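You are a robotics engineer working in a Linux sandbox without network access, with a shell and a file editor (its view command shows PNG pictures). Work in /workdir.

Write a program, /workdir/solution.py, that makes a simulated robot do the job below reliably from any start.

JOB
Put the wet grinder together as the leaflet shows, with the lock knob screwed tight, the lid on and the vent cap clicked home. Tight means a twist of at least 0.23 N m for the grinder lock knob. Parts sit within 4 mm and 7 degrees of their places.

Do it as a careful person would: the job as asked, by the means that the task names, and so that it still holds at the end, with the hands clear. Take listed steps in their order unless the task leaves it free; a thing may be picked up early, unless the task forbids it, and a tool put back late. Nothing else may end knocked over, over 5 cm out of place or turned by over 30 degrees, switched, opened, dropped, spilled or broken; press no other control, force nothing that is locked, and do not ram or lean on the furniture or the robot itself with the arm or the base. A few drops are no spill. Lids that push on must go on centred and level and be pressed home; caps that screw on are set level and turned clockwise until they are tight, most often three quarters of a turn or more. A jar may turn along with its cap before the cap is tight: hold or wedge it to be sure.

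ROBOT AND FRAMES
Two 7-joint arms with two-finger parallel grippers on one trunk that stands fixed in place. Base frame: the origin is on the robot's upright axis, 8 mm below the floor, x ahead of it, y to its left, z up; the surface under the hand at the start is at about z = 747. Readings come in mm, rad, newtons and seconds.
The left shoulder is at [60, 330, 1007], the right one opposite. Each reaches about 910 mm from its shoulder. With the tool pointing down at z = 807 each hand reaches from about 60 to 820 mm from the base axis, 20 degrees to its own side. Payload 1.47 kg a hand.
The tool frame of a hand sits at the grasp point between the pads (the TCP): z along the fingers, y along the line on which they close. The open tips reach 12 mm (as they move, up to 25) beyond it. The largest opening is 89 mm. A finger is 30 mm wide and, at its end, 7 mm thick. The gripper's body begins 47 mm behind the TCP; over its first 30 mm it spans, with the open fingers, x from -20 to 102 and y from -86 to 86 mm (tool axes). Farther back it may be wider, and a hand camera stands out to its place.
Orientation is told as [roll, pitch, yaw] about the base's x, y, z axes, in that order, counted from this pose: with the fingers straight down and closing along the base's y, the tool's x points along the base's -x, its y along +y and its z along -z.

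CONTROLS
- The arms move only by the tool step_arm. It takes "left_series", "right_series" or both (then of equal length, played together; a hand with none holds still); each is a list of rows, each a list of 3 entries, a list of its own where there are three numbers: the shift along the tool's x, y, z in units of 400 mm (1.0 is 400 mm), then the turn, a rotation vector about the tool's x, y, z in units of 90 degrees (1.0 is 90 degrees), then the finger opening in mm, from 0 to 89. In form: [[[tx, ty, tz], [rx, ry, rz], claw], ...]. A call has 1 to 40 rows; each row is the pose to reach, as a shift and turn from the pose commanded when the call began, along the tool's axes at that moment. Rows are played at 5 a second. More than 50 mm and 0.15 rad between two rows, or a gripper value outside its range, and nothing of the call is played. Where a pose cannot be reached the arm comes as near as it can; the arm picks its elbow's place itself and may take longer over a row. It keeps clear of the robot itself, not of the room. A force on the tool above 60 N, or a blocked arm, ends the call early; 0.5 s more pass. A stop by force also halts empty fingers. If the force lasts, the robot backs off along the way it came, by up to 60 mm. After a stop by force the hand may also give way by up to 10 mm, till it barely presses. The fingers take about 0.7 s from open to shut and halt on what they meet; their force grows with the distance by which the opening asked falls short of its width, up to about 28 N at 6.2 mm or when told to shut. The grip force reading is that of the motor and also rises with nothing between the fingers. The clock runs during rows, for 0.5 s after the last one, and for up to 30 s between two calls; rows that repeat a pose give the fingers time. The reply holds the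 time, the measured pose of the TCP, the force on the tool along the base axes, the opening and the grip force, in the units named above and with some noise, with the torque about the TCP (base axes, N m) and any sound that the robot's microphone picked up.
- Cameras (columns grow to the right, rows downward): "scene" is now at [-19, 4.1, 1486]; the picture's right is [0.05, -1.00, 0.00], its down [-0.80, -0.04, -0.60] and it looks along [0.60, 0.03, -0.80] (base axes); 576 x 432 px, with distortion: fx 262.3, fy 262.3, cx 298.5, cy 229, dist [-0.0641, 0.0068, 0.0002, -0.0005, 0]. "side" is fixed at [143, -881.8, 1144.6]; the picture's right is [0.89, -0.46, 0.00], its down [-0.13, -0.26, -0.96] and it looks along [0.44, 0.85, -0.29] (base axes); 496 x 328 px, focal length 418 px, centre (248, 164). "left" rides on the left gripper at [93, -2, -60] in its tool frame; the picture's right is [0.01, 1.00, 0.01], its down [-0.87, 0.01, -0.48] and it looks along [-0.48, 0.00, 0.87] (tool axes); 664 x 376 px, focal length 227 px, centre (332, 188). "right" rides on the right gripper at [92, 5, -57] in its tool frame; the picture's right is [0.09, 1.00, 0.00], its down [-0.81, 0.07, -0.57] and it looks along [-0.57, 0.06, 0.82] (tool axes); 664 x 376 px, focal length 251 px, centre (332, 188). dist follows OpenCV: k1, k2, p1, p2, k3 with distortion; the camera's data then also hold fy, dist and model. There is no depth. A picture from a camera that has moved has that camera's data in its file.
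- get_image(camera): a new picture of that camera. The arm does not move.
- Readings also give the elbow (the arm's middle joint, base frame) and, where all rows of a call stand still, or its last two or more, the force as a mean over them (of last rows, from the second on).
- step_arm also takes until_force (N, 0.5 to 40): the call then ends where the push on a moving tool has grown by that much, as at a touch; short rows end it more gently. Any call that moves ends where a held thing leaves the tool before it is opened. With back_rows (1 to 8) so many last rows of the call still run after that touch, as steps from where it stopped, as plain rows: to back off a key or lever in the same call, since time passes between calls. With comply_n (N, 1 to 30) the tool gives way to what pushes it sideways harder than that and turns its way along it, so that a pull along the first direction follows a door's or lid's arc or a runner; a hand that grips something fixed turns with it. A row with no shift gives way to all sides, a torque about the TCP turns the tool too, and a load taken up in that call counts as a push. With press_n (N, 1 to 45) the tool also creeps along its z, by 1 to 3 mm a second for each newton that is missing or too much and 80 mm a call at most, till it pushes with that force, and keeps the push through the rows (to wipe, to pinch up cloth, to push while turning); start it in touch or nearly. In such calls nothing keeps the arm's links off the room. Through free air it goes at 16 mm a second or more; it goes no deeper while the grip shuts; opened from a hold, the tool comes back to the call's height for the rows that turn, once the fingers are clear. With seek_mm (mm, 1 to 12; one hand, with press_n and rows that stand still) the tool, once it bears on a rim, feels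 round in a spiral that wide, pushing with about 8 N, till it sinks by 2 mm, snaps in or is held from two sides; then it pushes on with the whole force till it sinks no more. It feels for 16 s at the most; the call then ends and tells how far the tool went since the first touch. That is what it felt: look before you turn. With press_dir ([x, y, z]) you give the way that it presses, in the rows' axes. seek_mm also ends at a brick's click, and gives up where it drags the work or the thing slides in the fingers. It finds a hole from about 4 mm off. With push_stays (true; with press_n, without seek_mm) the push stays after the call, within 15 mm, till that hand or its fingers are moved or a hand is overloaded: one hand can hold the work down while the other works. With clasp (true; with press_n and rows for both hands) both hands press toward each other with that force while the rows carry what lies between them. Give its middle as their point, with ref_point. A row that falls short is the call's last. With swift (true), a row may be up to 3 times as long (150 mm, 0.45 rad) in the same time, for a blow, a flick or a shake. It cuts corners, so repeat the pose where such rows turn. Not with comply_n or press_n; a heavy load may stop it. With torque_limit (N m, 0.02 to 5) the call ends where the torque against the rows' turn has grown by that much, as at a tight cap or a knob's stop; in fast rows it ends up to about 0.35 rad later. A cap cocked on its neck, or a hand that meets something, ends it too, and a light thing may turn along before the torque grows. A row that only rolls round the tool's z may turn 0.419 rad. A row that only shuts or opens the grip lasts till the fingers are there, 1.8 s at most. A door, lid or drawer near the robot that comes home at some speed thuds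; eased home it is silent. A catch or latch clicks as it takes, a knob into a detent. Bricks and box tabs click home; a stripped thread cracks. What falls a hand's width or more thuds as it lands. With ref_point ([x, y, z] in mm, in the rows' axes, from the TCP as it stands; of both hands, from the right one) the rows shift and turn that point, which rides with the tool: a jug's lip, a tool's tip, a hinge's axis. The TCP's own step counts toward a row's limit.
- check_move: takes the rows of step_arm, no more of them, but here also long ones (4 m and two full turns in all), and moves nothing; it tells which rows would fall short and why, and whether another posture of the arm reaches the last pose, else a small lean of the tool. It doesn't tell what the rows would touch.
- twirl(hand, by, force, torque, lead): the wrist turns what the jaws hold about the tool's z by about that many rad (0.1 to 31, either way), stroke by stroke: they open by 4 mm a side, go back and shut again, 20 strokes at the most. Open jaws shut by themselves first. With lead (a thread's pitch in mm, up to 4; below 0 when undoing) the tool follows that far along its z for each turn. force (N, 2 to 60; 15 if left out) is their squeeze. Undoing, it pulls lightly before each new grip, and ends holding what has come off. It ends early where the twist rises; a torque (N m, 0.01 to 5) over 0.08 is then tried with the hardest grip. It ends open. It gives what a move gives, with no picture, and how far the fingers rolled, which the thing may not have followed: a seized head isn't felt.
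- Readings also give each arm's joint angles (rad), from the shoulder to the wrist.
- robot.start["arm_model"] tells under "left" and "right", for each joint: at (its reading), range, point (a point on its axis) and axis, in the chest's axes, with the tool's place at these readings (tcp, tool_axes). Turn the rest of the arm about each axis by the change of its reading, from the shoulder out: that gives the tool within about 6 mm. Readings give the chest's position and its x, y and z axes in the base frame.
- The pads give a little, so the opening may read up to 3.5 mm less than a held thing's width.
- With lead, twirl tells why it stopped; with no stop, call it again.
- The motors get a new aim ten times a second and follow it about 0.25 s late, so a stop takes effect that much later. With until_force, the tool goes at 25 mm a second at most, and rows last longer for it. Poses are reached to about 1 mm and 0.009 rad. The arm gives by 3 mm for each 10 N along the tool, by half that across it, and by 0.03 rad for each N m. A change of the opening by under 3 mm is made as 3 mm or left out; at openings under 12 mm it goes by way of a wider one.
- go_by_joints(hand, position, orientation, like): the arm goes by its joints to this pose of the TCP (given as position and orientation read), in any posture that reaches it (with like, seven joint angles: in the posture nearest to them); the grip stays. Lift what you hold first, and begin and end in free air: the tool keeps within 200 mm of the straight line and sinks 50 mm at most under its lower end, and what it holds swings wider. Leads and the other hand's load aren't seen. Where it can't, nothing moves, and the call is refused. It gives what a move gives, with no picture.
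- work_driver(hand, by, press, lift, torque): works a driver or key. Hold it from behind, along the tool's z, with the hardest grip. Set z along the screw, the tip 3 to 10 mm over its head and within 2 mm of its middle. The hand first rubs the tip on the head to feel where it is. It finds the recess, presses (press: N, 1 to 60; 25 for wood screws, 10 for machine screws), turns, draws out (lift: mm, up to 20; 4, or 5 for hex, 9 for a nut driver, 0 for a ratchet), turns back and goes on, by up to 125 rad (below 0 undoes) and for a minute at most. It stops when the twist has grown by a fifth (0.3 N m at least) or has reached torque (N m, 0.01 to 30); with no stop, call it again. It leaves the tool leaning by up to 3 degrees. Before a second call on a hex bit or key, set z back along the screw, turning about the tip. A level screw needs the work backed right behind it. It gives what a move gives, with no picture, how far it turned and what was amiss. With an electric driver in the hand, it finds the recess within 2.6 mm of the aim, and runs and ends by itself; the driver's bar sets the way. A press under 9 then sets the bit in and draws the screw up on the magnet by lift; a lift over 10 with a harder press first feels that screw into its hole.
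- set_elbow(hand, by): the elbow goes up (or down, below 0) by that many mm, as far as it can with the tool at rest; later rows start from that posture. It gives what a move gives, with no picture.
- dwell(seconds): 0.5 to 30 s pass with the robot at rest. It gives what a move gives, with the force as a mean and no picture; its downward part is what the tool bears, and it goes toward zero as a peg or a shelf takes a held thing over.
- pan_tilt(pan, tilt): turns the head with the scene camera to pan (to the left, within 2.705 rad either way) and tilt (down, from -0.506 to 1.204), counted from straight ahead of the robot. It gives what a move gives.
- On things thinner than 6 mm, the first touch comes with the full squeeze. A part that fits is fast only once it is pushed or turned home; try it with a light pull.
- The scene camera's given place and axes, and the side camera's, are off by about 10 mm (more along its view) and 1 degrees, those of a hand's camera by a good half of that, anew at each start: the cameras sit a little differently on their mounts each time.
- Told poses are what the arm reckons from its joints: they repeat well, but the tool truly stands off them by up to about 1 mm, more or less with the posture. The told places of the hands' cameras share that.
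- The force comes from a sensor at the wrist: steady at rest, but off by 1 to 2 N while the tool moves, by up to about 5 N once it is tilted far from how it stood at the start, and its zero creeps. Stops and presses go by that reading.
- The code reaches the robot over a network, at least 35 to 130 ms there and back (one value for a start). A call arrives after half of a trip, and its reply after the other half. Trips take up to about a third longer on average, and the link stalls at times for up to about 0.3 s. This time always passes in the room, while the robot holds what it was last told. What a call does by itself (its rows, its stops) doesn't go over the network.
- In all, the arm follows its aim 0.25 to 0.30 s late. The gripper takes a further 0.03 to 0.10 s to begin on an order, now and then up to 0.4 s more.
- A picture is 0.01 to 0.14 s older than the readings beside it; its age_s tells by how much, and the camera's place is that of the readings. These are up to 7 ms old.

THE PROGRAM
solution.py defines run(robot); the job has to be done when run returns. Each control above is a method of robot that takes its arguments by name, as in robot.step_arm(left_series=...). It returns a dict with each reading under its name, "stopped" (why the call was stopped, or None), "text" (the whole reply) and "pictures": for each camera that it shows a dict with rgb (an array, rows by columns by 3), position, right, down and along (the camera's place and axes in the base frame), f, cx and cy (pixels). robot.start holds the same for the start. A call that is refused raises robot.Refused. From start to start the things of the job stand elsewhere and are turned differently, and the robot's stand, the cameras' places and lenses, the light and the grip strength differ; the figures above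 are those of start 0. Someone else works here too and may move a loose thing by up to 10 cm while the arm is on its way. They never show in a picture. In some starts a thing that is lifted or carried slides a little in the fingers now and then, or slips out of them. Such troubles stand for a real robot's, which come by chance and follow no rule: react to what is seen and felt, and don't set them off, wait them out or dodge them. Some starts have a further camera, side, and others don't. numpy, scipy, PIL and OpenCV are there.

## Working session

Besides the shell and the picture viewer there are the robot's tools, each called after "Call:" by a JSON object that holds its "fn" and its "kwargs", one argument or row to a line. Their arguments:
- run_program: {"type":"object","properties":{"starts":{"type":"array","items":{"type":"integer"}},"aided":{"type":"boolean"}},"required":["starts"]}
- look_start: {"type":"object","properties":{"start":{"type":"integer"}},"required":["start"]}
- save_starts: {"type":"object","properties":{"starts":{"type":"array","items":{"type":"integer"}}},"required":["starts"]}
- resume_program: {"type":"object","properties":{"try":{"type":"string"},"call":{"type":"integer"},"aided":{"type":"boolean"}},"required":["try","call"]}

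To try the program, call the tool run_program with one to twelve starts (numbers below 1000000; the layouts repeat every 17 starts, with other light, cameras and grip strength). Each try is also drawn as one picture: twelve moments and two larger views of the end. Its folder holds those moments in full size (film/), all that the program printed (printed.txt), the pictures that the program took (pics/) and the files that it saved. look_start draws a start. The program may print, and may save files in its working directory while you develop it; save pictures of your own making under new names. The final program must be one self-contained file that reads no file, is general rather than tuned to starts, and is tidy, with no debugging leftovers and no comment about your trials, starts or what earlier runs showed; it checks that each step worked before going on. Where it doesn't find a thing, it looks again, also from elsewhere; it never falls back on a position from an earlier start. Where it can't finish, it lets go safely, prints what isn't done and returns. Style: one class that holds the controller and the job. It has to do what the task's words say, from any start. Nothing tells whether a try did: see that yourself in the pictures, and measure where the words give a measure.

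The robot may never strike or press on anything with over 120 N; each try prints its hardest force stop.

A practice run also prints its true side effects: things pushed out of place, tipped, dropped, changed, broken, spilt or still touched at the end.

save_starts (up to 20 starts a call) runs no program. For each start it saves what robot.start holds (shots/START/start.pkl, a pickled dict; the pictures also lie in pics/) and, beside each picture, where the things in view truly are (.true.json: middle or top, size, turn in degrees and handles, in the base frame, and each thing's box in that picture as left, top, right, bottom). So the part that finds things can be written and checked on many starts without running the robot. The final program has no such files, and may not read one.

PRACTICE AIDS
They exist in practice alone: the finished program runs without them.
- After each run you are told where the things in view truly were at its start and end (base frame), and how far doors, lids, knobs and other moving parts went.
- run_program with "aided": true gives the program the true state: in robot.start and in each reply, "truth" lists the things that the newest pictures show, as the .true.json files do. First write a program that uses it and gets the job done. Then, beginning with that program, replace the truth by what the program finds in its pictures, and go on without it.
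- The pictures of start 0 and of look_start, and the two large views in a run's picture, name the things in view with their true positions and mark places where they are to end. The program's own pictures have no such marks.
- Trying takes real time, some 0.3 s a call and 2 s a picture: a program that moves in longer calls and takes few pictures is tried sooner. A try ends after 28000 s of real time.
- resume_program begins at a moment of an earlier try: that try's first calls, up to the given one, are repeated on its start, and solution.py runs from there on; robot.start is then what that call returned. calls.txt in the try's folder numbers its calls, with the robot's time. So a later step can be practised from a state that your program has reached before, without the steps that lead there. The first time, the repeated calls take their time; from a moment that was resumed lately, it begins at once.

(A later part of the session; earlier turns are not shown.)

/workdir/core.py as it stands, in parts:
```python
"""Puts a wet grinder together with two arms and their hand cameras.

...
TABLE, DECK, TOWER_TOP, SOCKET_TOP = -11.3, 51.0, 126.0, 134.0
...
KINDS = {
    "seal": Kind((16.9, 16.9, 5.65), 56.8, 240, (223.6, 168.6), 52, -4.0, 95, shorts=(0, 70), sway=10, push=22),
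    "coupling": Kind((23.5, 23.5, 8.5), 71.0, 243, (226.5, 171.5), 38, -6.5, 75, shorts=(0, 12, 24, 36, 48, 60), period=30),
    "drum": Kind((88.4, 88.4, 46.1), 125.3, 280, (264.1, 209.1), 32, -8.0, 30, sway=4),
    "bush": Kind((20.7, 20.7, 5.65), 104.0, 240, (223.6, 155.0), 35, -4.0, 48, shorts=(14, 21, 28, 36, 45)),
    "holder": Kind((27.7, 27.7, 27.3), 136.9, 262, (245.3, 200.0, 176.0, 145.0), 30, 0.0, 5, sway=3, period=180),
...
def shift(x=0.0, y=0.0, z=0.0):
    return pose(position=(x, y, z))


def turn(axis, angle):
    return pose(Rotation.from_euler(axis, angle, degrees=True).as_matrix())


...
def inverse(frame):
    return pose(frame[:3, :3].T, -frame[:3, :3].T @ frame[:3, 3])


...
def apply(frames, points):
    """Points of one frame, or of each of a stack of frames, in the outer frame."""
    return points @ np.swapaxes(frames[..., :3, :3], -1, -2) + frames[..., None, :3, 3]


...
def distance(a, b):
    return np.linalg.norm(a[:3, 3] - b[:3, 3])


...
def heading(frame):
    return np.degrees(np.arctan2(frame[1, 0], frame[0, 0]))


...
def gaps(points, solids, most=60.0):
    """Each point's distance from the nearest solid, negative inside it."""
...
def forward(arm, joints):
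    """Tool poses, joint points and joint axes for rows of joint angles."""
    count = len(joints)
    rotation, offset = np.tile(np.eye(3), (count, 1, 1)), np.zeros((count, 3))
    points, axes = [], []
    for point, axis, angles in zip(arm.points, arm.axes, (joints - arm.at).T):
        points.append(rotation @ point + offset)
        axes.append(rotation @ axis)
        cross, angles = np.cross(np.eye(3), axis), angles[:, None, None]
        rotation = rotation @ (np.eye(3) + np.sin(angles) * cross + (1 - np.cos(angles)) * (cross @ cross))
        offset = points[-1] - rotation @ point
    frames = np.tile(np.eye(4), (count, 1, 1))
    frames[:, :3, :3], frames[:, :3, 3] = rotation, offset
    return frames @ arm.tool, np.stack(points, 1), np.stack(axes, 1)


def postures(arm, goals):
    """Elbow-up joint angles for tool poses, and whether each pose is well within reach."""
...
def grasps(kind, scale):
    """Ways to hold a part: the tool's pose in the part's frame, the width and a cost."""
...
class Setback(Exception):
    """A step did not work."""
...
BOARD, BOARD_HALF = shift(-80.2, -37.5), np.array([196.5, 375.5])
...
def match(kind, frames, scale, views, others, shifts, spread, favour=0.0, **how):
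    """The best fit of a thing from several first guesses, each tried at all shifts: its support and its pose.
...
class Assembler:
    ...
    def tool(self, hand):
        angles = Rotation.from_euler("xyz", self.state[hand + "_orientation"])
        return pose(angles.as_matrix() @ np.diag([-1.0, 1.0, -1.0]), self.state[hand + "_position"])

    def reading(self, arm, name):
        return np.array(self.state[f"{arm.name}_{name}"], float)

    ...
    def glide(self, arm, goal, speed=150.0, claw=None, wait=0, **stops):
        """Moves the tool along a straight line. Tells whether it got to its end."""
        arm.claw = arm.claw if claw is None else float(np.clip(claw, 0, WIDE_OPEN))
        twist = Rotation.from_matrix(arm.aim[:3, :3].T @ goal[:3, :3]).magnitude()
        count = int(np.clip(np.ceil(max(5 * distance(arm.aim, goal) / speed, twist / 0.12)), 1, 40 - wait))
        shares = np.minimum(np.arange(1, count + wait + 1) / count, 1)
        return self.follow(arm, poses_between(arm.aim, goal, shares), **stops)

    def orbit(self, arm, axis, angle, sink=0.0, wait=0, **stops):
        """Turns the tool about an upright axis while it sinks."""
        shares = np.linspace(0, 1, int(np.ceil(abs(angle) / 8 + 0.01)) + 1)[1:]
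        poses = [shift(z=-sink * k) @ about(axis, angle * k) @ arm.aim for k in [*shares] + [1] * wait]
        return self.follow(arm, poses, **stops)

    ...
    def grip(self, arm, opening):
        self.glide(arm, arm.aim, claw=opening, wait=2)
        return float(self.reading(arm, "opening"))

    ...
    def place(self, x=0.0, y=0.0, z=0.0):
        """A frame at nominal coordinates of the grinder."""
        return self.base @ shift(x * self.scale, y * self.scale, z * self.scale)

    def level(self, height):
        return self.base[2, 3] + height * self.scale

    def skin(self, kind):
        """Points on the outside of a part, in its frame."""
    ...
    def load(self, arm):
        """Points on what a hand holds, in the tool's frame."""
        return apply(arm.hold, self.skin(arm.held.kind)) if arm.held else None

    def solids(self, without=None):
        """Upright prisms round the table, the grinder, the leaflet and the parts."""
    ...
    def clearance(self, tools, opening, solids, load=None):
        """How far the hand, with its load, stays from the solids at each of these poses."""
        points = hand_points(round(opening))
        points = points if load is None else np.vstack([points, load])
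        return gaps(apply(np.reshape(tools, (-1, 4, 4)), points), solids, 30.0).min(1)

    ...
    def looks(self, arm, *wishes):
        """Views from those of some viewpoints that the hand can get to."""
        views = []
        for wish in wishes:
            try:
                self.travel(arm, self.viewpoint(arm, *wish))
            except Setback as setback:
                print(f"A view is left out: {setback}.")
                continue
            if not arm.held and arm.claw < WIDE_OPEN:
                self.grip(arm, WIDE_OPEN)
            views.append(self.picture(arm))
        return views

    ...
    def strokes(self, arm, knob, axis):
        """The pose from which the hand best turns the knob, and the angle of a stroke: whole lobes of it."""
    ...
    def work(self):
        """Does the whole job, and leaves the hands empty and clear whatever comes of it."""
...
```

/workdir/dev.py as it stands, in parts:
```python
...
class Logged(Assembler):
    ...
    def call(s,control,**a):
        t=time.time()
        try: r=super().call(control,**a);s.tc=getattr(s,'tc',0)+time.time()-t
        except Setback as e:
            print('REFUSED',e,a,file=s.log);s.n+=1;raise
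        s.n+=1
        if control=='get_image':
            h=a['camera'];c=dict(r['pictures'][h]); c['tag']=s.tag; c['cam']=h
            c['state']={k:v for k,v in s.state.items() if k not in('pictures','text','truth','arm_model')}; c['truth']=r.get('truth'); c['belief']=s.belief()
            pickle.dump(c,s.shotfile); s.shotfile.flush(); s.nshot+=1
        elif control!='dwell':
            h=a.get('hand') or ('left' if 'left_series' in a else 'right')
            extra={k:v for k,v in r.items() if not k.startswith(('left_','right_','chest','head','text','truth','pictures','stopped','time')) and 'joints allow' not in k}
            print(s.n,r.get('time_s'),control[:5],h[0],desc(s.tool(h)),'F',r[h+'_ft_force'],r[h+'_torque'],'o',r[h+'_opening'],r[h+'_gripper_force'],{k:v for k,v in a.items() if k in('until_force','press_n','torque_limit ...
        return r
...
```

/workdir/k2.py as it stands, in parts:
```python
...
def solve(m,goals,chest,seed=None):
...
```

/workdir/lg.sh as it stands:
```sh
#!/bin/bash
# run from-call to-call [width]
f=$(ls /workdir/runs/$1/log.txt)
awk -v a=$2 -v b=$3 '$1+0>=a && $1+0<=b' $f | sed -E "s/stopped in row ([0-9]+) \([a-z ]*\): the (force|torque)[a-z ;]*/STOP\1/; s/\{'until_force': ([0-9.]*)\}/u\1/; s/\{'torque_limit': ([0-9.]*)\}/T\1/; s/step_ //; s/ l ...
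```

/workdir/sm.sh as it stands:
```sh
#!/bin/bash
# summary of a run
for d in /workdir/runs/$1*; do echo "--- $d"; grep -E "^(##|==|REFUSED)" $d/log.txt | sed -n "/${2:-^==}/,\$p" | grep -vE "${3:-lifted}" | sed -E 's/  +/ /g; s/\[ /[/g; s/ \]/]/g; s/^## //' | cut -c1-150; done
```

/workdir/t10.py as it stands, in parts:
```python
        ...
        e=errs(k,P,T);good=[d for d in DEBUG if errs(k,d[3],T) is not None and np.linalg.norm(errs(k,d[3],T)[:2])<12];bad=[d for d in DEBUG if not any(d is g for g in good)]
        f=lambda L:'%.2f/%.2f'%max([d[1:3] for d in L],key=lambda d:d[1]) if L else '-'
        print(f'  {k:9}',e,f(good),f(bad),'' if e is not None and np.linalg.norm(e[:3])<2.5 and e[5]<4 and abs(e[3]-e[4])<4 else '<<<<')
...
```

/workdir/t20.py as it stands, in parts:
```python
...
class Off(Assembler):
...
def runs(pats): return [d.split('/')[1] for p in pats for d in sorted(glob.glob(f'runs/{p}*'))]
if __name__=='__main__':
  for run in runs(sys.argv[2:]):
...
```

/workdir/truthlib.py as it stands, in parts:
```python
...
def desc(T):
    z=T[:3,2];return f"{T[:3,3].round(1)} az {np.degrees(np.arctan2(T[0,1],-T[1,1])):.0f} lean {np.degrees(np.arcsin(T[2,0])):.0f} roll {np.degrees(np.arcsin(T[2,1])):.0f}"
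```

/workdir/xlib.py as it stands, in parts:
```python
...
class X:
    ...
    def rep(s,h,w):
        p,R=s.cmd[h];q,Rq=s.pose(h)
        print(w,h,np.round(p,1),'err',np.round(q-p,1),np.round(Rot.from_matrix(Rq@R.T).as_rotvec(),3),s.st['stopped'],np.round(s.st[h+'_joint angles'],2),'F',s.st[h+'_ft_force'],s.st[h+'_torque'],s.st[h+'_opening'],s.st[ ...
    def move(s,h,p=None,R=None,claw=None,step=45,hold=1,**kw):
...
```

```bash
cd /workdir; for d in runs/025*; do echo $d $(grep '^==' $d/log.txt | tail -1); grep -E 'SETBACK|NOT FOUND' $d/log.txt | cut -c1-80 | head -5; done; ./sm.sh 025_start14 'knob 0' 'lifted|base base|sight|hover'; cat > st.py <<'E'
# statistics of vision errors in logs: st.py run-prefix...
import sys,glob,re,collections,numpy as np
np.set_printoptions(precision=1,suppress=True)
D=collections.defaultdict(list)
for p in sys.argv[1:]:
  for f in sorted(glob.glob(f'runs/{p}*/log.txt')):
    for l in open(f):
        m=re.match(r'## (\d+) p(\d+) (sight|held|seated) (\w+) ([-\d.]+) .*err \[(.*?)\]',l)
        if m: D[m[3],m[4]].append((f.split('/')[1].replace('_start','s')+':'+m[2],float(m[5]),np.array(m[6].split(),float)))
for k,L in sorted(D.items()):
    odd=[f'{n} {s} {e}' for n,s,e in L if np.hypot(*e[:2])>2.6 or abs(e[2])>3.2 or s<.14]
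    print(*k,len(L),'%.2f/%.2f'%(min(s for _,s,_ in L),np.median([s for _,s,_ in L])),'; '.join(odd[:4]))
E
python st.py 025
```

```text
runs/025_start1 == 286 stone 90 sim 452.4 real 738 calls 607
## 56 SETBACK the right hand can't follow its way
## 87 SETBACK the left hand can't follow its way
## 286 SETBACK no hold takes the stone to its place
## 297 SETBACK no hold takes the stone to its place
## 306 SETBACK no hold takes the stone to its place
runs/025_start10 == 536 lid 0 sim 806.4 real 1305 calls 1183
runs/025_start14 == 647 lid 0 sim 1081.6 real 2144 calls 2021
## 54 SETBACK the left hand has no free way
runs/025_start2 == 282 wiper 0 sim 456.5 real 779 calls 658
## 282 SETBACK no hold takes the wiper to its place
## 293 SETBACK no hold takes the wiper to its place
## 302 SETBACK no hold takes the wiper to its place
runs/025_start3 == 42 seal 0 sim 60.0 real 179 calls 83
## 76 SETBACK the seal is not to be seen
## 76 SETBACK the seal is not to be seen
## 76 SETBACK the seal is not to be seen
runs/025_start7 == 372 wiper 0 sim 553.5 real 1054 calls 965
## 104 SETBACK the left hand can't follow its way
## 386 SETBACK the fingers met something at the wiper
## 410 SETBACK the fingers met something at the wiper
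## 434 SETBACK the fingers met something at the wiper
--- /workdir/runs/025_start14
42 p11 find w0.75 next[(0.31, 0.1)] knob 0.37 [-255.8 -335. 12.2] t 0.0 err [-0.1 -0.5 -0.8] tilt 0
42 p11 find w0.49 next[(0.31, 0.07)] collar 0.43 [-189.4 -449.4 -6.1] t 0.0 err [0.1 -1.1 -0.9] tilt 0
42 p11 find w0.66 next[(0.5, 0.1)] spring 0.23 [-146.9 -374.3 10.4] t 0.0 err [0.1 -0.8 -0.7] tilt 0
== 42 seal 0 sim 63.2 real 156 calls 63
54 SETBACK the left hand has no free way
70 p16 find w0.64 next[] seal 0.63 [-269.4 178. 5.6] t 0.0 err [0. -0.5 -0.6] tilt 0
86 p19 held seal 0.31 [-16.8 -28.7 268.3] t 0.1 moved [0. 0. -0.6] err [0.1 0.2 -1.] tilt 0
101 seal lowered True 69.0/70 l az 65 lean 40 roll 0 [-0.1 -0. 122.8] err [-0.4 0.5 -2.1] tilt 0 yaw -160.0
109 p20 seated seal 0.45 [-0. -0.1 123.2] t 0.0 moved [-0. -0.1 69.5] err [0. -0. -1.7] tilt 0
132 seal lowered True -0.1/0 l az -100 lean 60 roll 0 [0.9 3.2 56.9] err [0.7 2.5 -2.1] tilt 0 yaw -172.0
141 p21 seated seal 0.45 [0.1 0.2 57.6] t 0.0 moved [0.1 0.2 0.8] err [0.6 -0.7 -1.3] tilt 0
== 141 coupling 0 sim 255.8 real 442 calls 343
159 p24 held coupling 0.32 [17. 28.6 271.4] t 0.2 moved [-0. -0. -0.5] err [-0.7 -0.5 -0.9] tilt 1
166 coupling lowered True 48.0/48 l az -115 lean 40 roll -0 [0.1 0. 116.8] err [-0.7 -0.7 -1.5] tilt 1 yaw 94.0
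175 p25 seated coupling 0.34 [-0. -0. 71.7] t 0.0 moved [-0. -0. 0.7] err [0.2 -0.1 -0.6] tilt 0
== 175 drum 0 sim 309.8 real 496 calls 395
193 p28 held drum 0.21 [-34. 0.2 303.9] t 0.3 moved [-0.6 -0. -5.] err [0.7 -0.2 -0.8] tilt 1
201 drum lowered True 1.5/0 l az 5 lean 35 roll 0 [-0.3 -0. 126.7] err [0.8 0.8 -0.1] tilt 0 yaw 123.0
209 p29 seated drum 0.32 [-0.1 -0. 125.7] t 0.1 moved [-0.1 -0. 0.4] err [0.7 0.1 -1.1] tilt 0
== 209 bush 0 sim 362.3 real 558 calls 455
226 p32 held bush 0.42 [16.7 28.9 268.1] t 0.3 moved [-0.1 -0.1 -0.5] err [-0.6 -0.2 -1.3] tilt 0
233 bush lowered True 28.0/28 l az -115 lean 40 roll 0 [-0.3 0.3 130.7] err [-0.3 -0.4 -0.9] tilt 0 yaw 120.0
241 p33 seated bush 0.28 [0. 0. 103.4] t 0.0 moved [0. 0. -0.7] err [0.7 0. -1.5] tilt 0
== 241 holder 0 sim 414.6 real 614 calls 510
259 p36 held holder 0.29 [0.2 33.7 291.] t 0.3 moved [-0. 0.2 0.5] err [-0.4 -0.9 -0.4] tilt 0 yaw -84.7 -84.0
271 holder lowered True 0.8/0 l az -85 lean 40 roll 0 [-0.3 0.1 137.7] err [0.2 -0.8 -0.6] tilt 0 yaw -84.0
279 p37 seated holder 0.29 [-0.1 -0.2 137.] t 0.0 moved [-0.1 -0.2 0.1] err [0.3 -0.2 -1.3] tilt 0 yaw 95.8 -84.0
== 279 stone 90 sim 471.7 real 701 calls 595
296 p40 held stone 0.23 [-0.2 79.6 246.6] t 0.3 moved [0.1 -0.5 0.2] err [-0.5 -1.2 -0.7] tilt 90 yaw -84.5 -174.0
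302 stone lowered True 1.0/0 l az -84 lean -0 roll -0 [-0.6 45.9 130.1] err [0.4 -1. -0.5] tilt 90 yaw -175.0
== 305 stone -90 sim 509.2 real 770 calls 662
322 p43 held stone 0.25 [0.1 -79.4 247.8] t 0.4 moved [-0.1 0.8 1.1] err [0.2 0.5 -0.5] tilt 90 yaw 95.5 -175.0
328 stone lowered True 1.0/0 l az 92 lean -1 roll -0 [-1.7 -45. 130.2] err [0.2 1.4 -0.5] tilt 89 yaw 180.0
== 331 wiper 0 sim 547.8 real 830 calls 719
348 p46 held wiper 0.28 [15.9 0.2 249.5] t 0.1 moved [-0.4 -0. -0.1] err [-0.9 0.2 -1.7] tilt 0 yaw -177.6 3.0
354 wiper lowered True 0.5/0 l az 3 lean 10 roll -0 [48.7 -2.1 133.1] err [-0.6 0. -1.4] tilt 0 yaw 3.0
362 p47 seated wiper 0.35 [48.5 -1.8 132.9] t 0.0 moved [-0. -0.1 0.3] err [-0.6 0.6 -0.6] tilt 2 yaw -178.4 3.0
== 362 wiper 180 sim 594.8 real 899 calls 786
379 p50 held wiper 0.35 [-82.2 1.9 246.7] t 0.0 moved [-0.3 -0. -0.7] err [1. -0.1 -1.7] tilt 0 yaw 3.1 -177.0
385 wiper lowered True 0.2/0 l az 3 lean 10 roll 0 [-47.4 1.8 132.8] err [1.5 -0.1 -1.7] tilt 1 yaw -176.0
393 p51 seated wiper 0.3 [-47.8 1.5 131.3] t 0.0 moved [-0.1 -0.1 -1.3] err [0.6 -0. -2.2] tilt 2 yaw 3.8 -177.0
== 393 keeper 0 sim 638.4 real 970 calls 856
410 p54 held keeper 0.34 [-32.4 -0.1 268.8] t 0.1 moved [1. 0.1 0.1] err [0.7 -0.3 -0.6] tilt 0
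416 keeper lowered True 0.9/0 r az 5 lean 30 roll -0 [0.2 0.5 170.] err [0.3 -0.2 0.2] tilt 0 yaw 42.0
424 p55 seated keeper 0.3 [0. 0. 170.3] t 0.0 moved [0. 0. 1.2] err [-0.1 -0.4 0.5] tilt 0
== 424 spring 0 sim 684.6 real 1030 calls 914
440 p58 held spring 0.18 [-29. -16.7 274.] t 0.1 moved [-0.1 -0. 0.1] err [0.3 0.3 -0.1] tilt 0
446 spring lowered True 0.6/0 r az 35 lean 28 roll 0 [0.2 0.5 185.2] err [0.2 0. -0.9] tilt 0 yaw -115.0
453 p59 seated spring 0.41 [0.1 -0.1 186.8] t 0.0 moved [0.1 -0.1 2.2] err [0. -0.6 0.8] tilt 0
== 453 collar 0 sim 726.1 real 1079 calls 962
469 p62 held collar 0.25 [-28.9 -16.6 268.5] t 0.2 moved [-0.1 -0.1 -0.5] err [-0.5 -0.6 -0.8] tilt 0
475 collar lowered True -0.5/0 r az 35 lean 25 roll -0 [0.3 0.5 199.8] err [0.4 -0.1 -1.6] tilt 0 yaw -84.0
482 p63 seated collar 0.25 [0. -0. 202.8] t 0.0 moved [0. -0. 2.7] err [0. -0.6 1.5] tilt 0
== 482 knob 0 sim 765.5 real 1121 calls 1002
498 p66 held knob 0.31 [-30.8 -17.5 275.3] t 0.4 moved [-1.7 -1.2 -0.6] err [-1.4 -0.8 -1.8] tilt 1
508 knob lowered True 6.8/0 r az 35 lean 28 roll 0 [-1.5 -0.2 223.8] err [-1.4 -0.9 -2.6] tilt 0 yaw -122.0
508 knob range -55 90 stroke 135 [-1.5 -0.2 223.8] err [-1.4 -0.9 -2.6] tilt 0 yaw -122.0
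597 knob twists [0. 0.35] [-1.5 -0.2 223.8] err [-1.4 -0.9 5.4] tilt 0 yaw -34.0
606 knob twists [0. -0.24 0.38 0.41 0.45 0.51] [-1.5 -0.2 223.8] err [-1.4 -0.9 6.4] tilt 0 yaw -69.0
615 p67 seated knob 0.29 [-0.1 0.1 218.9] t 0.0 moved [-0.1 0.1 1.7] err [-0.3 -0.5 1.4] tilt 0
== 615 vent 0 sim 1039.3 real 2070 calls 1949
632 p70 held vent 0.41 [-32.3 -154.2 188.5] t 0.1 moved [-0. -0. -0.6] err [0.2 -0.2 -1.5] tilt 0
640 vent lowered True -0.2/0 r az 20 lean 15 roll -0 [0.1 -144. 137.] err [0.1 -0.3 -1.3] tilt 0 yaw 31.0
647 p71 seated vent 0.33 [-0. -145.4 138.4] t 0.1 moved [-0. 0.1 1.3] err [0.2 -1.6 0.2] tilt 0
== 647 lid 0 sim 1081.6 real 2144 calls 2021
664 p74 held lid 0.15 [-28.7 -16.5 291.3] t 0.2 moved [0.2 0.1 0.7] err [-0.1 -0.3 0.] tilt 0
677 lid lowered True 0.7/0 r az 35 lean 30 roll 0 [-0.3 0.5 185.7] err [-0.1 -0.3 -0.4] tilt 0 yaw -70.0
684 p75 seated lid 0.21 [0.1 0. 182.] t 0.1 moved [0.1 0. -3.1] err [0.1 -0.8 -4.2] tilt 0
held bush 5 0.42/0.46 
held collar 2 0.25/0.28 
held coupling 5 0.17/0.32 025s7:23 0.17 [-0.9  2.1 -6.2]
held drum 5 0.21/0.34 
held holder 5 0.27/0.29 
held keeper 2 0.34/0.39 
held knob 2 0.31/0.35 
held lid 2 0.15/0.16 
held seal 6 0.31/0.34 
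held spring 2 0.18/0.20 
held stone 8 0.19/0.24 
held vent 2 0.40/0.41 
held wiper 4 0.27/0.32 
seated bush 5 0.16/0.24 
seated collar 2 0.24/0.24 
seated coupling 5 0.20/0.33 
seated drum 5 0.30/0.34 
seated holder 5 0.29/0.33 
seated keeper 2 0.20/0.25 
seated knob 2 0.29/0.30 
seated lid 2 0.21/0.21 025s10:70 0.22 [-0.2 -0.2 -6.1]; 025s14:75 0.21 [ 0.1 -0.8 -4.2]
seated seal 7 0.40/0.45 
seated spring 2 0.26/0.33 
seated vent 2 0.33/0.38 
seated wiper 4 0.26/0.32 
sight bush 10 0.52/0.61 
sight collar 4 0.39/0.45 
sight coupling 12 0.21/0.34 025s7:21 0.26 [ 0.9  1.6 -6.5]; 025s7:22 0.21 [ 1.   1.7 -6.5]
sight drum 10 0.32/0.39 
sight holder 22 0.32/0.37 
sight keeper 4 0.44/0.49 
sight knob 4 0.32/0.37 
sight lid 4 0.21/0.23 
sight seal 18 0.55/0.59 
sight spring 4 0.26/0.29 
sight stone 16 0.16/0.20 
sight vent 4 0.40/0.48 
sight wiper 17 0.29/0.31 025s7:43 0.31 [-0.1  3.3 -0.4]; 025s7:44 0.3 [-0.1  3.4 -0.4]; 025s7:45 0.3 [-0.1  3.4 -0.4]; 025s7:49 0.3 [-2.6  4.2 -0.4]
```

```bash
cd /workdir && ./lg.sh 025_start1 53 56 330; ./lg.sh 025_start1 85 87 330; echo; ./lg.sh 025_start7 101 104 330; echo; ./lg.sh 025_start3 72 76 150; echo; ./lg.sh 025_start14 52 54 100; grep -E "p2[123] .*coupling|find.*coupling" runs/025_start7/log.txt | cut -c1-150
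```

```text
53 r [458.6 40.6 832.9] az 180 28 -2 F [-0.6,0.4,0.1] [-0.07,-0.09,0.03] o 31.6 25.5 
54 r [458.9 40.7 928.3] az 180 28 -2 F [-0.9,0.7,-0.3] [-0.1,-0.09,0.05] o 31.6 25.0 
56 r [488. 36.7 942.8] az -163 30 -6 F [-0.8,0.7,0.0] [-0.09,-0.1,0.07] o 31.6 26.0 {'right hand out of reach,approached as far as the arm can': 'row 3 (row 3: the arm is stretched; short by 6.0 mm and 0.052 rad)'}
85 l [458.2 32.6 866. ] az 153 32 13 F [0.7,0.3,-0.8] [-0.02,0.11,0.03] o 31.6 26.0 
87 l [512.7 16.9 907.3] az 125 38 16 F [0.3,-0.7,-0.6] [0.13,0.02,-0.01] o 31.6 25.5 {'left hand out of reach,approached as far as the arm can': 'row 5 (row 5: joint 7 at its end (1 is at the shoulder); short by 14.0 mm and 0.087 rad)'}

101 l [488.8 276.5 831.5] az 128 49 -11 F [-1.2,-0.3,0.4] [-0.06,-0.16,-0.11] o 48.0 22.2 
102 l [488.6 276.8 934.2] az 128 49 -11 F [-1.2,-0.7,0.0] [0.0,-0.15,-0.16] o 48.0 22.2 
104 l [513.4 204.5 959.1] az 155 53 -11 F [-1.8,-0.7,0.4] [0.03,-0.21,-0.13] o 48.0 22.7 {'left hand out of reach,approached as far as the arm can': 'row 4 (row 4: the arm is stretched; short by 3.0 mm and 0.017 rad)'}

72 l [648.7 34.1 893.5] az 59 55 -0 F [-0.6,-0.2,4.7] [0.02,0.0,-0.01] o 33.8 27.8 
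73 l [648.8 34.2 893.5] az 59 55 -0 F [0.5,-0.2,-1.5] [-0.03,0.0,0.0] o 33.8 27.8 
74 l [648.2 34.4 894.4] az 59 55 -0 F [0.1,0.0,0.1] [-0.02,0.01,0.01] o 41.0 0.1 
75 l [649. 34.2 914.3] az 59 55 -0 F [0.3,0.0,0.0] [-0.01,0.02,0.03] o 41.0 0.0 u6 
76 l [ 648.9 34.7 1014.4] az 59 55 -0 F [0.3,0.2,0.2] [-0.05,0.03,0.02] o 41.0 0.1 

52 l [298.5 263.8 788.6] az -120 52 -0 F [0.9,0.2,1.4] [0.05,0.04,-0.06] o 31.5 17.0 
53 l [298.3 263.6 802. ] az -120 52 0 F [0.3,0.1,-0.1] [-0.01,0.04,-0.02] o 31.5 17.0 
54 l [298.2 263.3 842.1] az -120 52 0 F [0.1,0.0,0.1] [0.03,0.01,0.0] o 31.5 17.3 
## 42 p11 find w0.78 next[(0.41, 0.1)] coupling 0.35 [-195.9  356.6    2.6] t 15.0 err [ 0.1 -0.3 -0.8] tilt 16
## 120 p20 find w0.77 next[(0.29, 0.12)] coupling 0.38 [-195.4  359.4   -2.8] t 0.0 err [ 1.   1.1 -6.5] tilt 16
## 124 p21 sight coupling 0.26 [-195.6  359.8   -2.8] t 0.0 err [ 0.9  1.6 -6.5] tilt 16
## 127 p22 sight coupling 0.21 [-195.5  360.    -2.8] t 0.0 err [ 1.   1.7 -6.5] tilt 16
## 135 p23 held coupling 0.17 [-16.7  28.5 271.3] t 0.3 moved [ 0.  -0.1 -0.5] err [-0.9  2.1 -6.2] tilt 16
```

```bash
cd /workdir && grep -h REFUSED runs/025*/log.txt | cut -c33-110 | sed 's/{.*//' | sort | uniq -c; ./sm.sh 025_start7 '== 372' 'base base' | head -8; ./lg.sh 025_start7 376 387 100; cat > fake.py <<'E'
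# kinematic stand-in for the robot: checks the planning on real and random layouts.  fake.py real | seed0 n
import sys,copy,glob,io,contextlib,time,traceback
from t20 import *
import core
def track(arm,j,goal):
    j=j.copy()
    for _ in range(12):
        f,p,a=forward(arm,j[None]);e=np.r_[(goal[:3,3]-f[0,:3,3])/300,Rotation.from_matrix(goal[:3,:3]@f[0,:3,:3].T).as_rotvec()]
        if np.linalg.norm(e)<.001: break
        J=np.c_[np.cross(a[0],f[0,:3,3]-p[0])/300,a[0]].T
        j=np.clip(j+J.T@np.linalg.solve(J@J.T+.001*np.eye(6),e),arm.limits[:,0]+.05,arm.limits[:,1]-.05)
    return j,np.linalg.norm(e)<.01
class Fake(Off):
    def __init__(s,belief):
        super().__init__(R);s.base,s.scale,s.parts,s.arms=pickle.loads(belief);s.out=[];s.info=[]
        for a in s.arms.values(): s.put(a,a.rest,postures(a,a.rest)[0][0]);a.aim=a.rest
    def put(s,a,T,j):
        s.state[a.name+'_position']=T[:3,3];s.state[a.name+'_orientation']=Rotation.from_matrix(T[:3,:3]@np.diag([-1.,1,-1])).as_euler('xyz');s.state[a.name+'_joint angles']=j
    def follow(s,a,poses,**k):
        j=s.reading(a,'joint angles')
        for P,Q in zip([a.aim,*poses],poses):
            assert distance(P,Q)<=50 and Rotation.from_matrix(P[:3,:3].T@Q[:3,:3]).magnitude()<.15 and len(poses)<=40
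            j,ok=track(a,j,Q)
            if not ok: s.out.append('REACH:'+s.kind+':'+[f.name for f in traceback.extract_stack() if f.name not in('glide','nudge','follow')][-1]);a.aim=P;return False
            s.put(a,Q,j)
        a.aim=poses[-1];s.state[a.name+'_opening']=a.width if a.held else a.claw;return True
    def swing(s,a,goal,j):
        if j[5]<-.2: return False
        a.aim=goal;s.put(a,goal,j);return True
    def survey(s): pass
    def picture(s,a): return 1
    def sight(s,*a): pass
    def sight_held(s,*a): pass
    def sight_base(s,*a): return True
    def sight_seated(s,part,seat,views):
        if part.kind!='seal': part.pose=seat
        return True
    def find(s,part,*a,**k): return part.pose is not None
    def seize(s,a,part,hold):
        a.held,a.hold,a.width=part,inverse(hold.tool),hold.width;a.source=a.aim@a.hold;s.grip(a,hold.width-10)
    def lower(s,a,final,short):
        s.heard='snap';s.info.append(f"{a.held.kind[:3]}{a.name[0].upper()}{desc(final).split('lean ')[1].replace(' roll ','/').replace('/-0','').replace('/0','')}"+(f'+{short}' if short else ''))
        return s.glide(a,shift(z=short)@final)
    def screw(s,a):
        k=a.held;k.pose,a.held=a.aim@a.hold,None;ax=s.base[:3,3];st,n=s.strokes(a,k,ax);s.info.append(f'stroke{n}')
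        s.orbit(a,ax,heading(st@inverse(a.aim)));s.orbit(a,ax,-n-24)
    def stopover(s,*a):
        r=super().stopover(*a);s.info.append('PIVOT');return r
    def trace(s,what,kind,*a):
        s.out.append(s.kind+': '+kind)
        if len(s.out)>2: raise Setback('stop')
    def mount(s,kind,slot): s.kind=kind;super().mount(kind,slot)
def real(): return {f.split('start')[1].split('/')[0]:open(f,'rb').read() for f in sorted(glob.glob('runs/02[4-9]*/state42.pkl')+glob.glob('runs/03*/state42.pkl'))}
def layout(seed):
    g=np.random.default_rng(seed);A=Fake(open('runs/024_start0/state42.pkl','rb').read());A.scale=g.uniform(.97,1.06)
    A.base=shift(g.uniform(575,760),g.uniform(-135,140),g.uniform(742,761))@turn('z',g.uniform(-12,12))
    for p in A.parts: p.pose=None
    ys={'stone':[4,101],'wiper':[-130.5,-84]}
    for p in sorted(A.parts,key=lambda p:p.kind not in('drum','lid','stone','wiper')):
        k=p.kind;h=KINDS[k].half;y0=ys[k].pop() if k in ys else 0
        for _ in range(999):
            if k=='stone': x,y,a=-159+g.normal(0,3),y0+g.normal(0,5),g.choice([-90,90])+g.normal(0,3)
            elif k=='wiper': x,y,a=-156+g.normal(0,5),y0+g.normal(0,12),g.choice([0,0,0,0,180])+g.normal(0,6)
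            elif k in('drum','lid'): x,y,a=g.uniform(-20,70),(g.uniform(255,345) if k=='drum' else g.uniform(-440,-295)),0
            else: x,y,a=g.uniform(-300,-110),(g.uniform(50,365) if k in('seal','coupling','bush','holder') else g.uniform(-460,-140)),g.uniform(0,360)
            if k not in('stone','wiper','drum','lid') and g.random()<.08: y=g.uniform(-460,365)
            b=(abs(np.array([x,y])-BOARD[:2,3])-BOARD_HALF).max()
            if 0<b<h[0]:
                if k not in('drum','lid'): continue
                b=0
            P=A.place(x,y,h[2]+TABLE*(b>0))@turn('z',a);pts=apply(P,A.skin(k));so=A.solids()
            if P[0,3]>285 and gaps(np.c_[pts[:,:2],np.full(len(pts),A.level(-20))],so[2:7]+so[14:] if k in ys else so[2:]).min()>13: break
        p.pose=P
    return pickle.dumps((A.base,A.scale,A.parts,A.arms))
def one(a):
    n,b=a;A=Fake(b or layout(n));o=io.StringIO()
    with contextlib.redirect_stdout(o): A.work()
    t=o.getvalue();return n,A.base[:2,3].round(),'ok' if 'together' in t else 'FAIL',A.out,t.count('left out'),' '.join(A.info)
if __name__=='__main__':
    from multiprocessing import Pool
    verbose=sys.argv[1]=='real' or ',' in sys.argv[1]
    jobs=[j for j in real().items() if len(sys.argv)<3 or j[0] in sys.argv[2:]] if sys.argv[1]=='real' else [(n,None) for n in (eval(sys.argv[1]) if verbose else range(int(sys.argv[1]),int(sys.argv[2])))]
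    good=0
    for r in Pool(2).imap(one,jobs):
        good+=r[2]=='ok'
        if verbose or r[3] or r[4] or r[2]!='ok': print(*r[:6 if verbose else 5],flush=True)
    print(good,'of',len(jobs))
E
cat > t25.py <<'E'
from fake import *
A=Off(R);A.base,A.scale,A.parts,A.arms=pickle.load(open('runs/025_start1/state286.pkl','rb'))
part=A.part('stone');so=A.solids(without=part)
for slot in(90,):
  seat=A.seat('stone',slot)
  for h in grasps('stone',A.scale):
    if h.lean in(-15,0,15,30) and h.cost%1>=0 and abs(h.cost-((h.lean-5)/15)**2-.1)<.01:
      for roll in(-30,-24,-18,-12,12,18,24,30):
        T=seat@turn('x',roll)@h.tool
        if T[0,2]>0: print(h.side,h.lean,roll,[[int(postures(a,shift(z=z)@T)[1][0]) for z in(0,80,93,123)] for a in A.arms.values()],A.clearance([shift(z=z)@T for z in(0,6,12,18,24)],h.width+6,so[2:]).round())
E
OMP_NUM_THREADS=1 python t25.py | sed 's/, //g'
```

```text
      4  (it found no way there; nothing moved) 
--- /workdir/runs/025_start7
== 372 wiper 0 sim 553.5 real 1054 calls 965
377 p43 sight wiper 0.31 [-153.3 -78.9 31.5] t 0.0 err [-0.1 3.3 -0.4] tilt 7 yaw -11.0 169.0
382 p44 sight wiper 0.3 [-153.3 -78.8 31.5] t 0.0 err [-0.1 3.4 -0.4] tilt 7 yaw -11.0 169.0
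385 p45 sight wiper 0.3 [-153.3 -78.8 31.5] t 0.0 err [-0.1 3.4 -0.4] tilt 7 yaw -11.1 169.0
386 SETBACK the fingers met something at the wiper
397 p48 find w0.62 next[(0.62, 0.18)] wiper 0.34 [-153. -77.2 31.5] t 0.0 err [1.1 4.3 -0.4] tilt 7 yaw -10.9 169.0
401 p49 sight wiper 0.3 [-156.3 -78. 31.5] t 0.0 err [-2.6 4.2 -0.4] tilt 7 yaw -11.1 169.0
378 r [ 432.7 -182.1 894.9] az 168 15 -0 F [0.1,0.9,0.6] [-0.15,-0.03,0.06] o 60.0 0.0 
379 r [ 432.7 -182.1 894.6] az 168 15 -0 F [0.1,0.9,0.6] [-0.15,-0.03,0.05] o 60.0 0.2 
380 go_by r [ 430.8 -175.4 874.3] az 169 10 0 F [-0.6,0.9,0.4] [-0.14,-0.08,0.04] o 60.0 0.1 
383 r [ 431. -175.4 848.7] az 169 10 0 F [-0.2,0.8,0.6] [-0.14,-0.06,0.03] o 20.0 0.1 
386 r [ 431.3 -175.1 843.5] az 169 10 0 F [-0.1,1.4,1.7] [-0.16,-0.06,0.04] o 20.0 0.2 u3 STOP3
387 r [ 431.2 -175.3 883.4] az 169 10 0 F [0.0,0.9,0.7] [-0.15,-0.05,0.04] o 20.0 0.0 
0 -15 12 [[0000][1000]] [-2. -2. -2. -2. -2.]
0 -15 18 [[1000][1111]] [-3. -3. -3. -3. -2.]
0 -15 24 [[1110][1111]] [-3. -3. -3. -3. -1.]
0 -15 30 [[1111][1111]] [-3. -3. -3. -2. -2.]
0 0 12 [[1000][0000]] [-2. -2. -1. -1.  0.]
0 0 18 [[1111][0000]] [-2. -2. -2. -2. -2.]
0 0 24 [[1111][1110]] [-2. -2. -2. -2. -1.]
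0 0 30 [[1111][1111]] [-2. -2. -2. -2. -2.]
0 15 12 [[1110][0000]] [-2. -2. -2. -2. -1.]
0 15 18 [[1111][0000]] [-2. -2. -2. -2. -1.]
0 15 24 [[1111][0000]] [-2. -2. -2. -2. -2.]
0 15 30 [[1111][0000]] [-2. -2. -2. -2. -2.]
0 30 12 [[1111][0000]] [-2. -2. -2. -2. -2.]
0 30 18 [[1111][0000]] [-2. -2. -2. -2. -2.]
0 30 24 [[1111][0000]] [-2. -2. -2. -2. -2.]
0 30 30 [[1111][0000]] [-2. -2. -2. -2. -2.]
180 -15 12 [[1110][0000]] [-2. -2. -2. -2. -2.]
180 -15 18 [[1111][0000]] [-2. -2. -1. -1. -1.]
180 -15 24 [[1111][0000]] [-2. -2. -2. -2. -2.]
180 -15 30 [[1111][0000]] [-2. -2. -2. -2. -2.]
180 0 12 [[1000][0000]] [-2. -1. -1. -1. -1.]
180 0 18 [[1111][0000]] [-2. -2. -2. -2. -1.]
180 0 24 [[1111][1100]] [-2. -2. -2. -2. -2.]
180 0 30 [[1111][1111]] [-2. -2. -2. -2. -2.]
180 15 12 [[0000][1000]] [-3. -2.  3.  4.  6.]
180 15 18 [[1000][1111]] [-2. -1. -0.  3.  3.]
180 15 24 [[1110][1111]] [-2. -2. -2. -2.  1.]
180 15 30 [[1111][1111]] [-2. -1. -1. -1. -1.]
180 30 12 [[0000][1111]] [-4. -4. -4. -4. -4.]
180 30 18 [[0000][1111]] [-2. -2. -2. -2. -2.]
180 30 24 [[0000][1111]] [-2. -2. -2. -1. -1.]
180 30 30 [[1000][1111]] [-2. -2. -2. -2. -2.]
```

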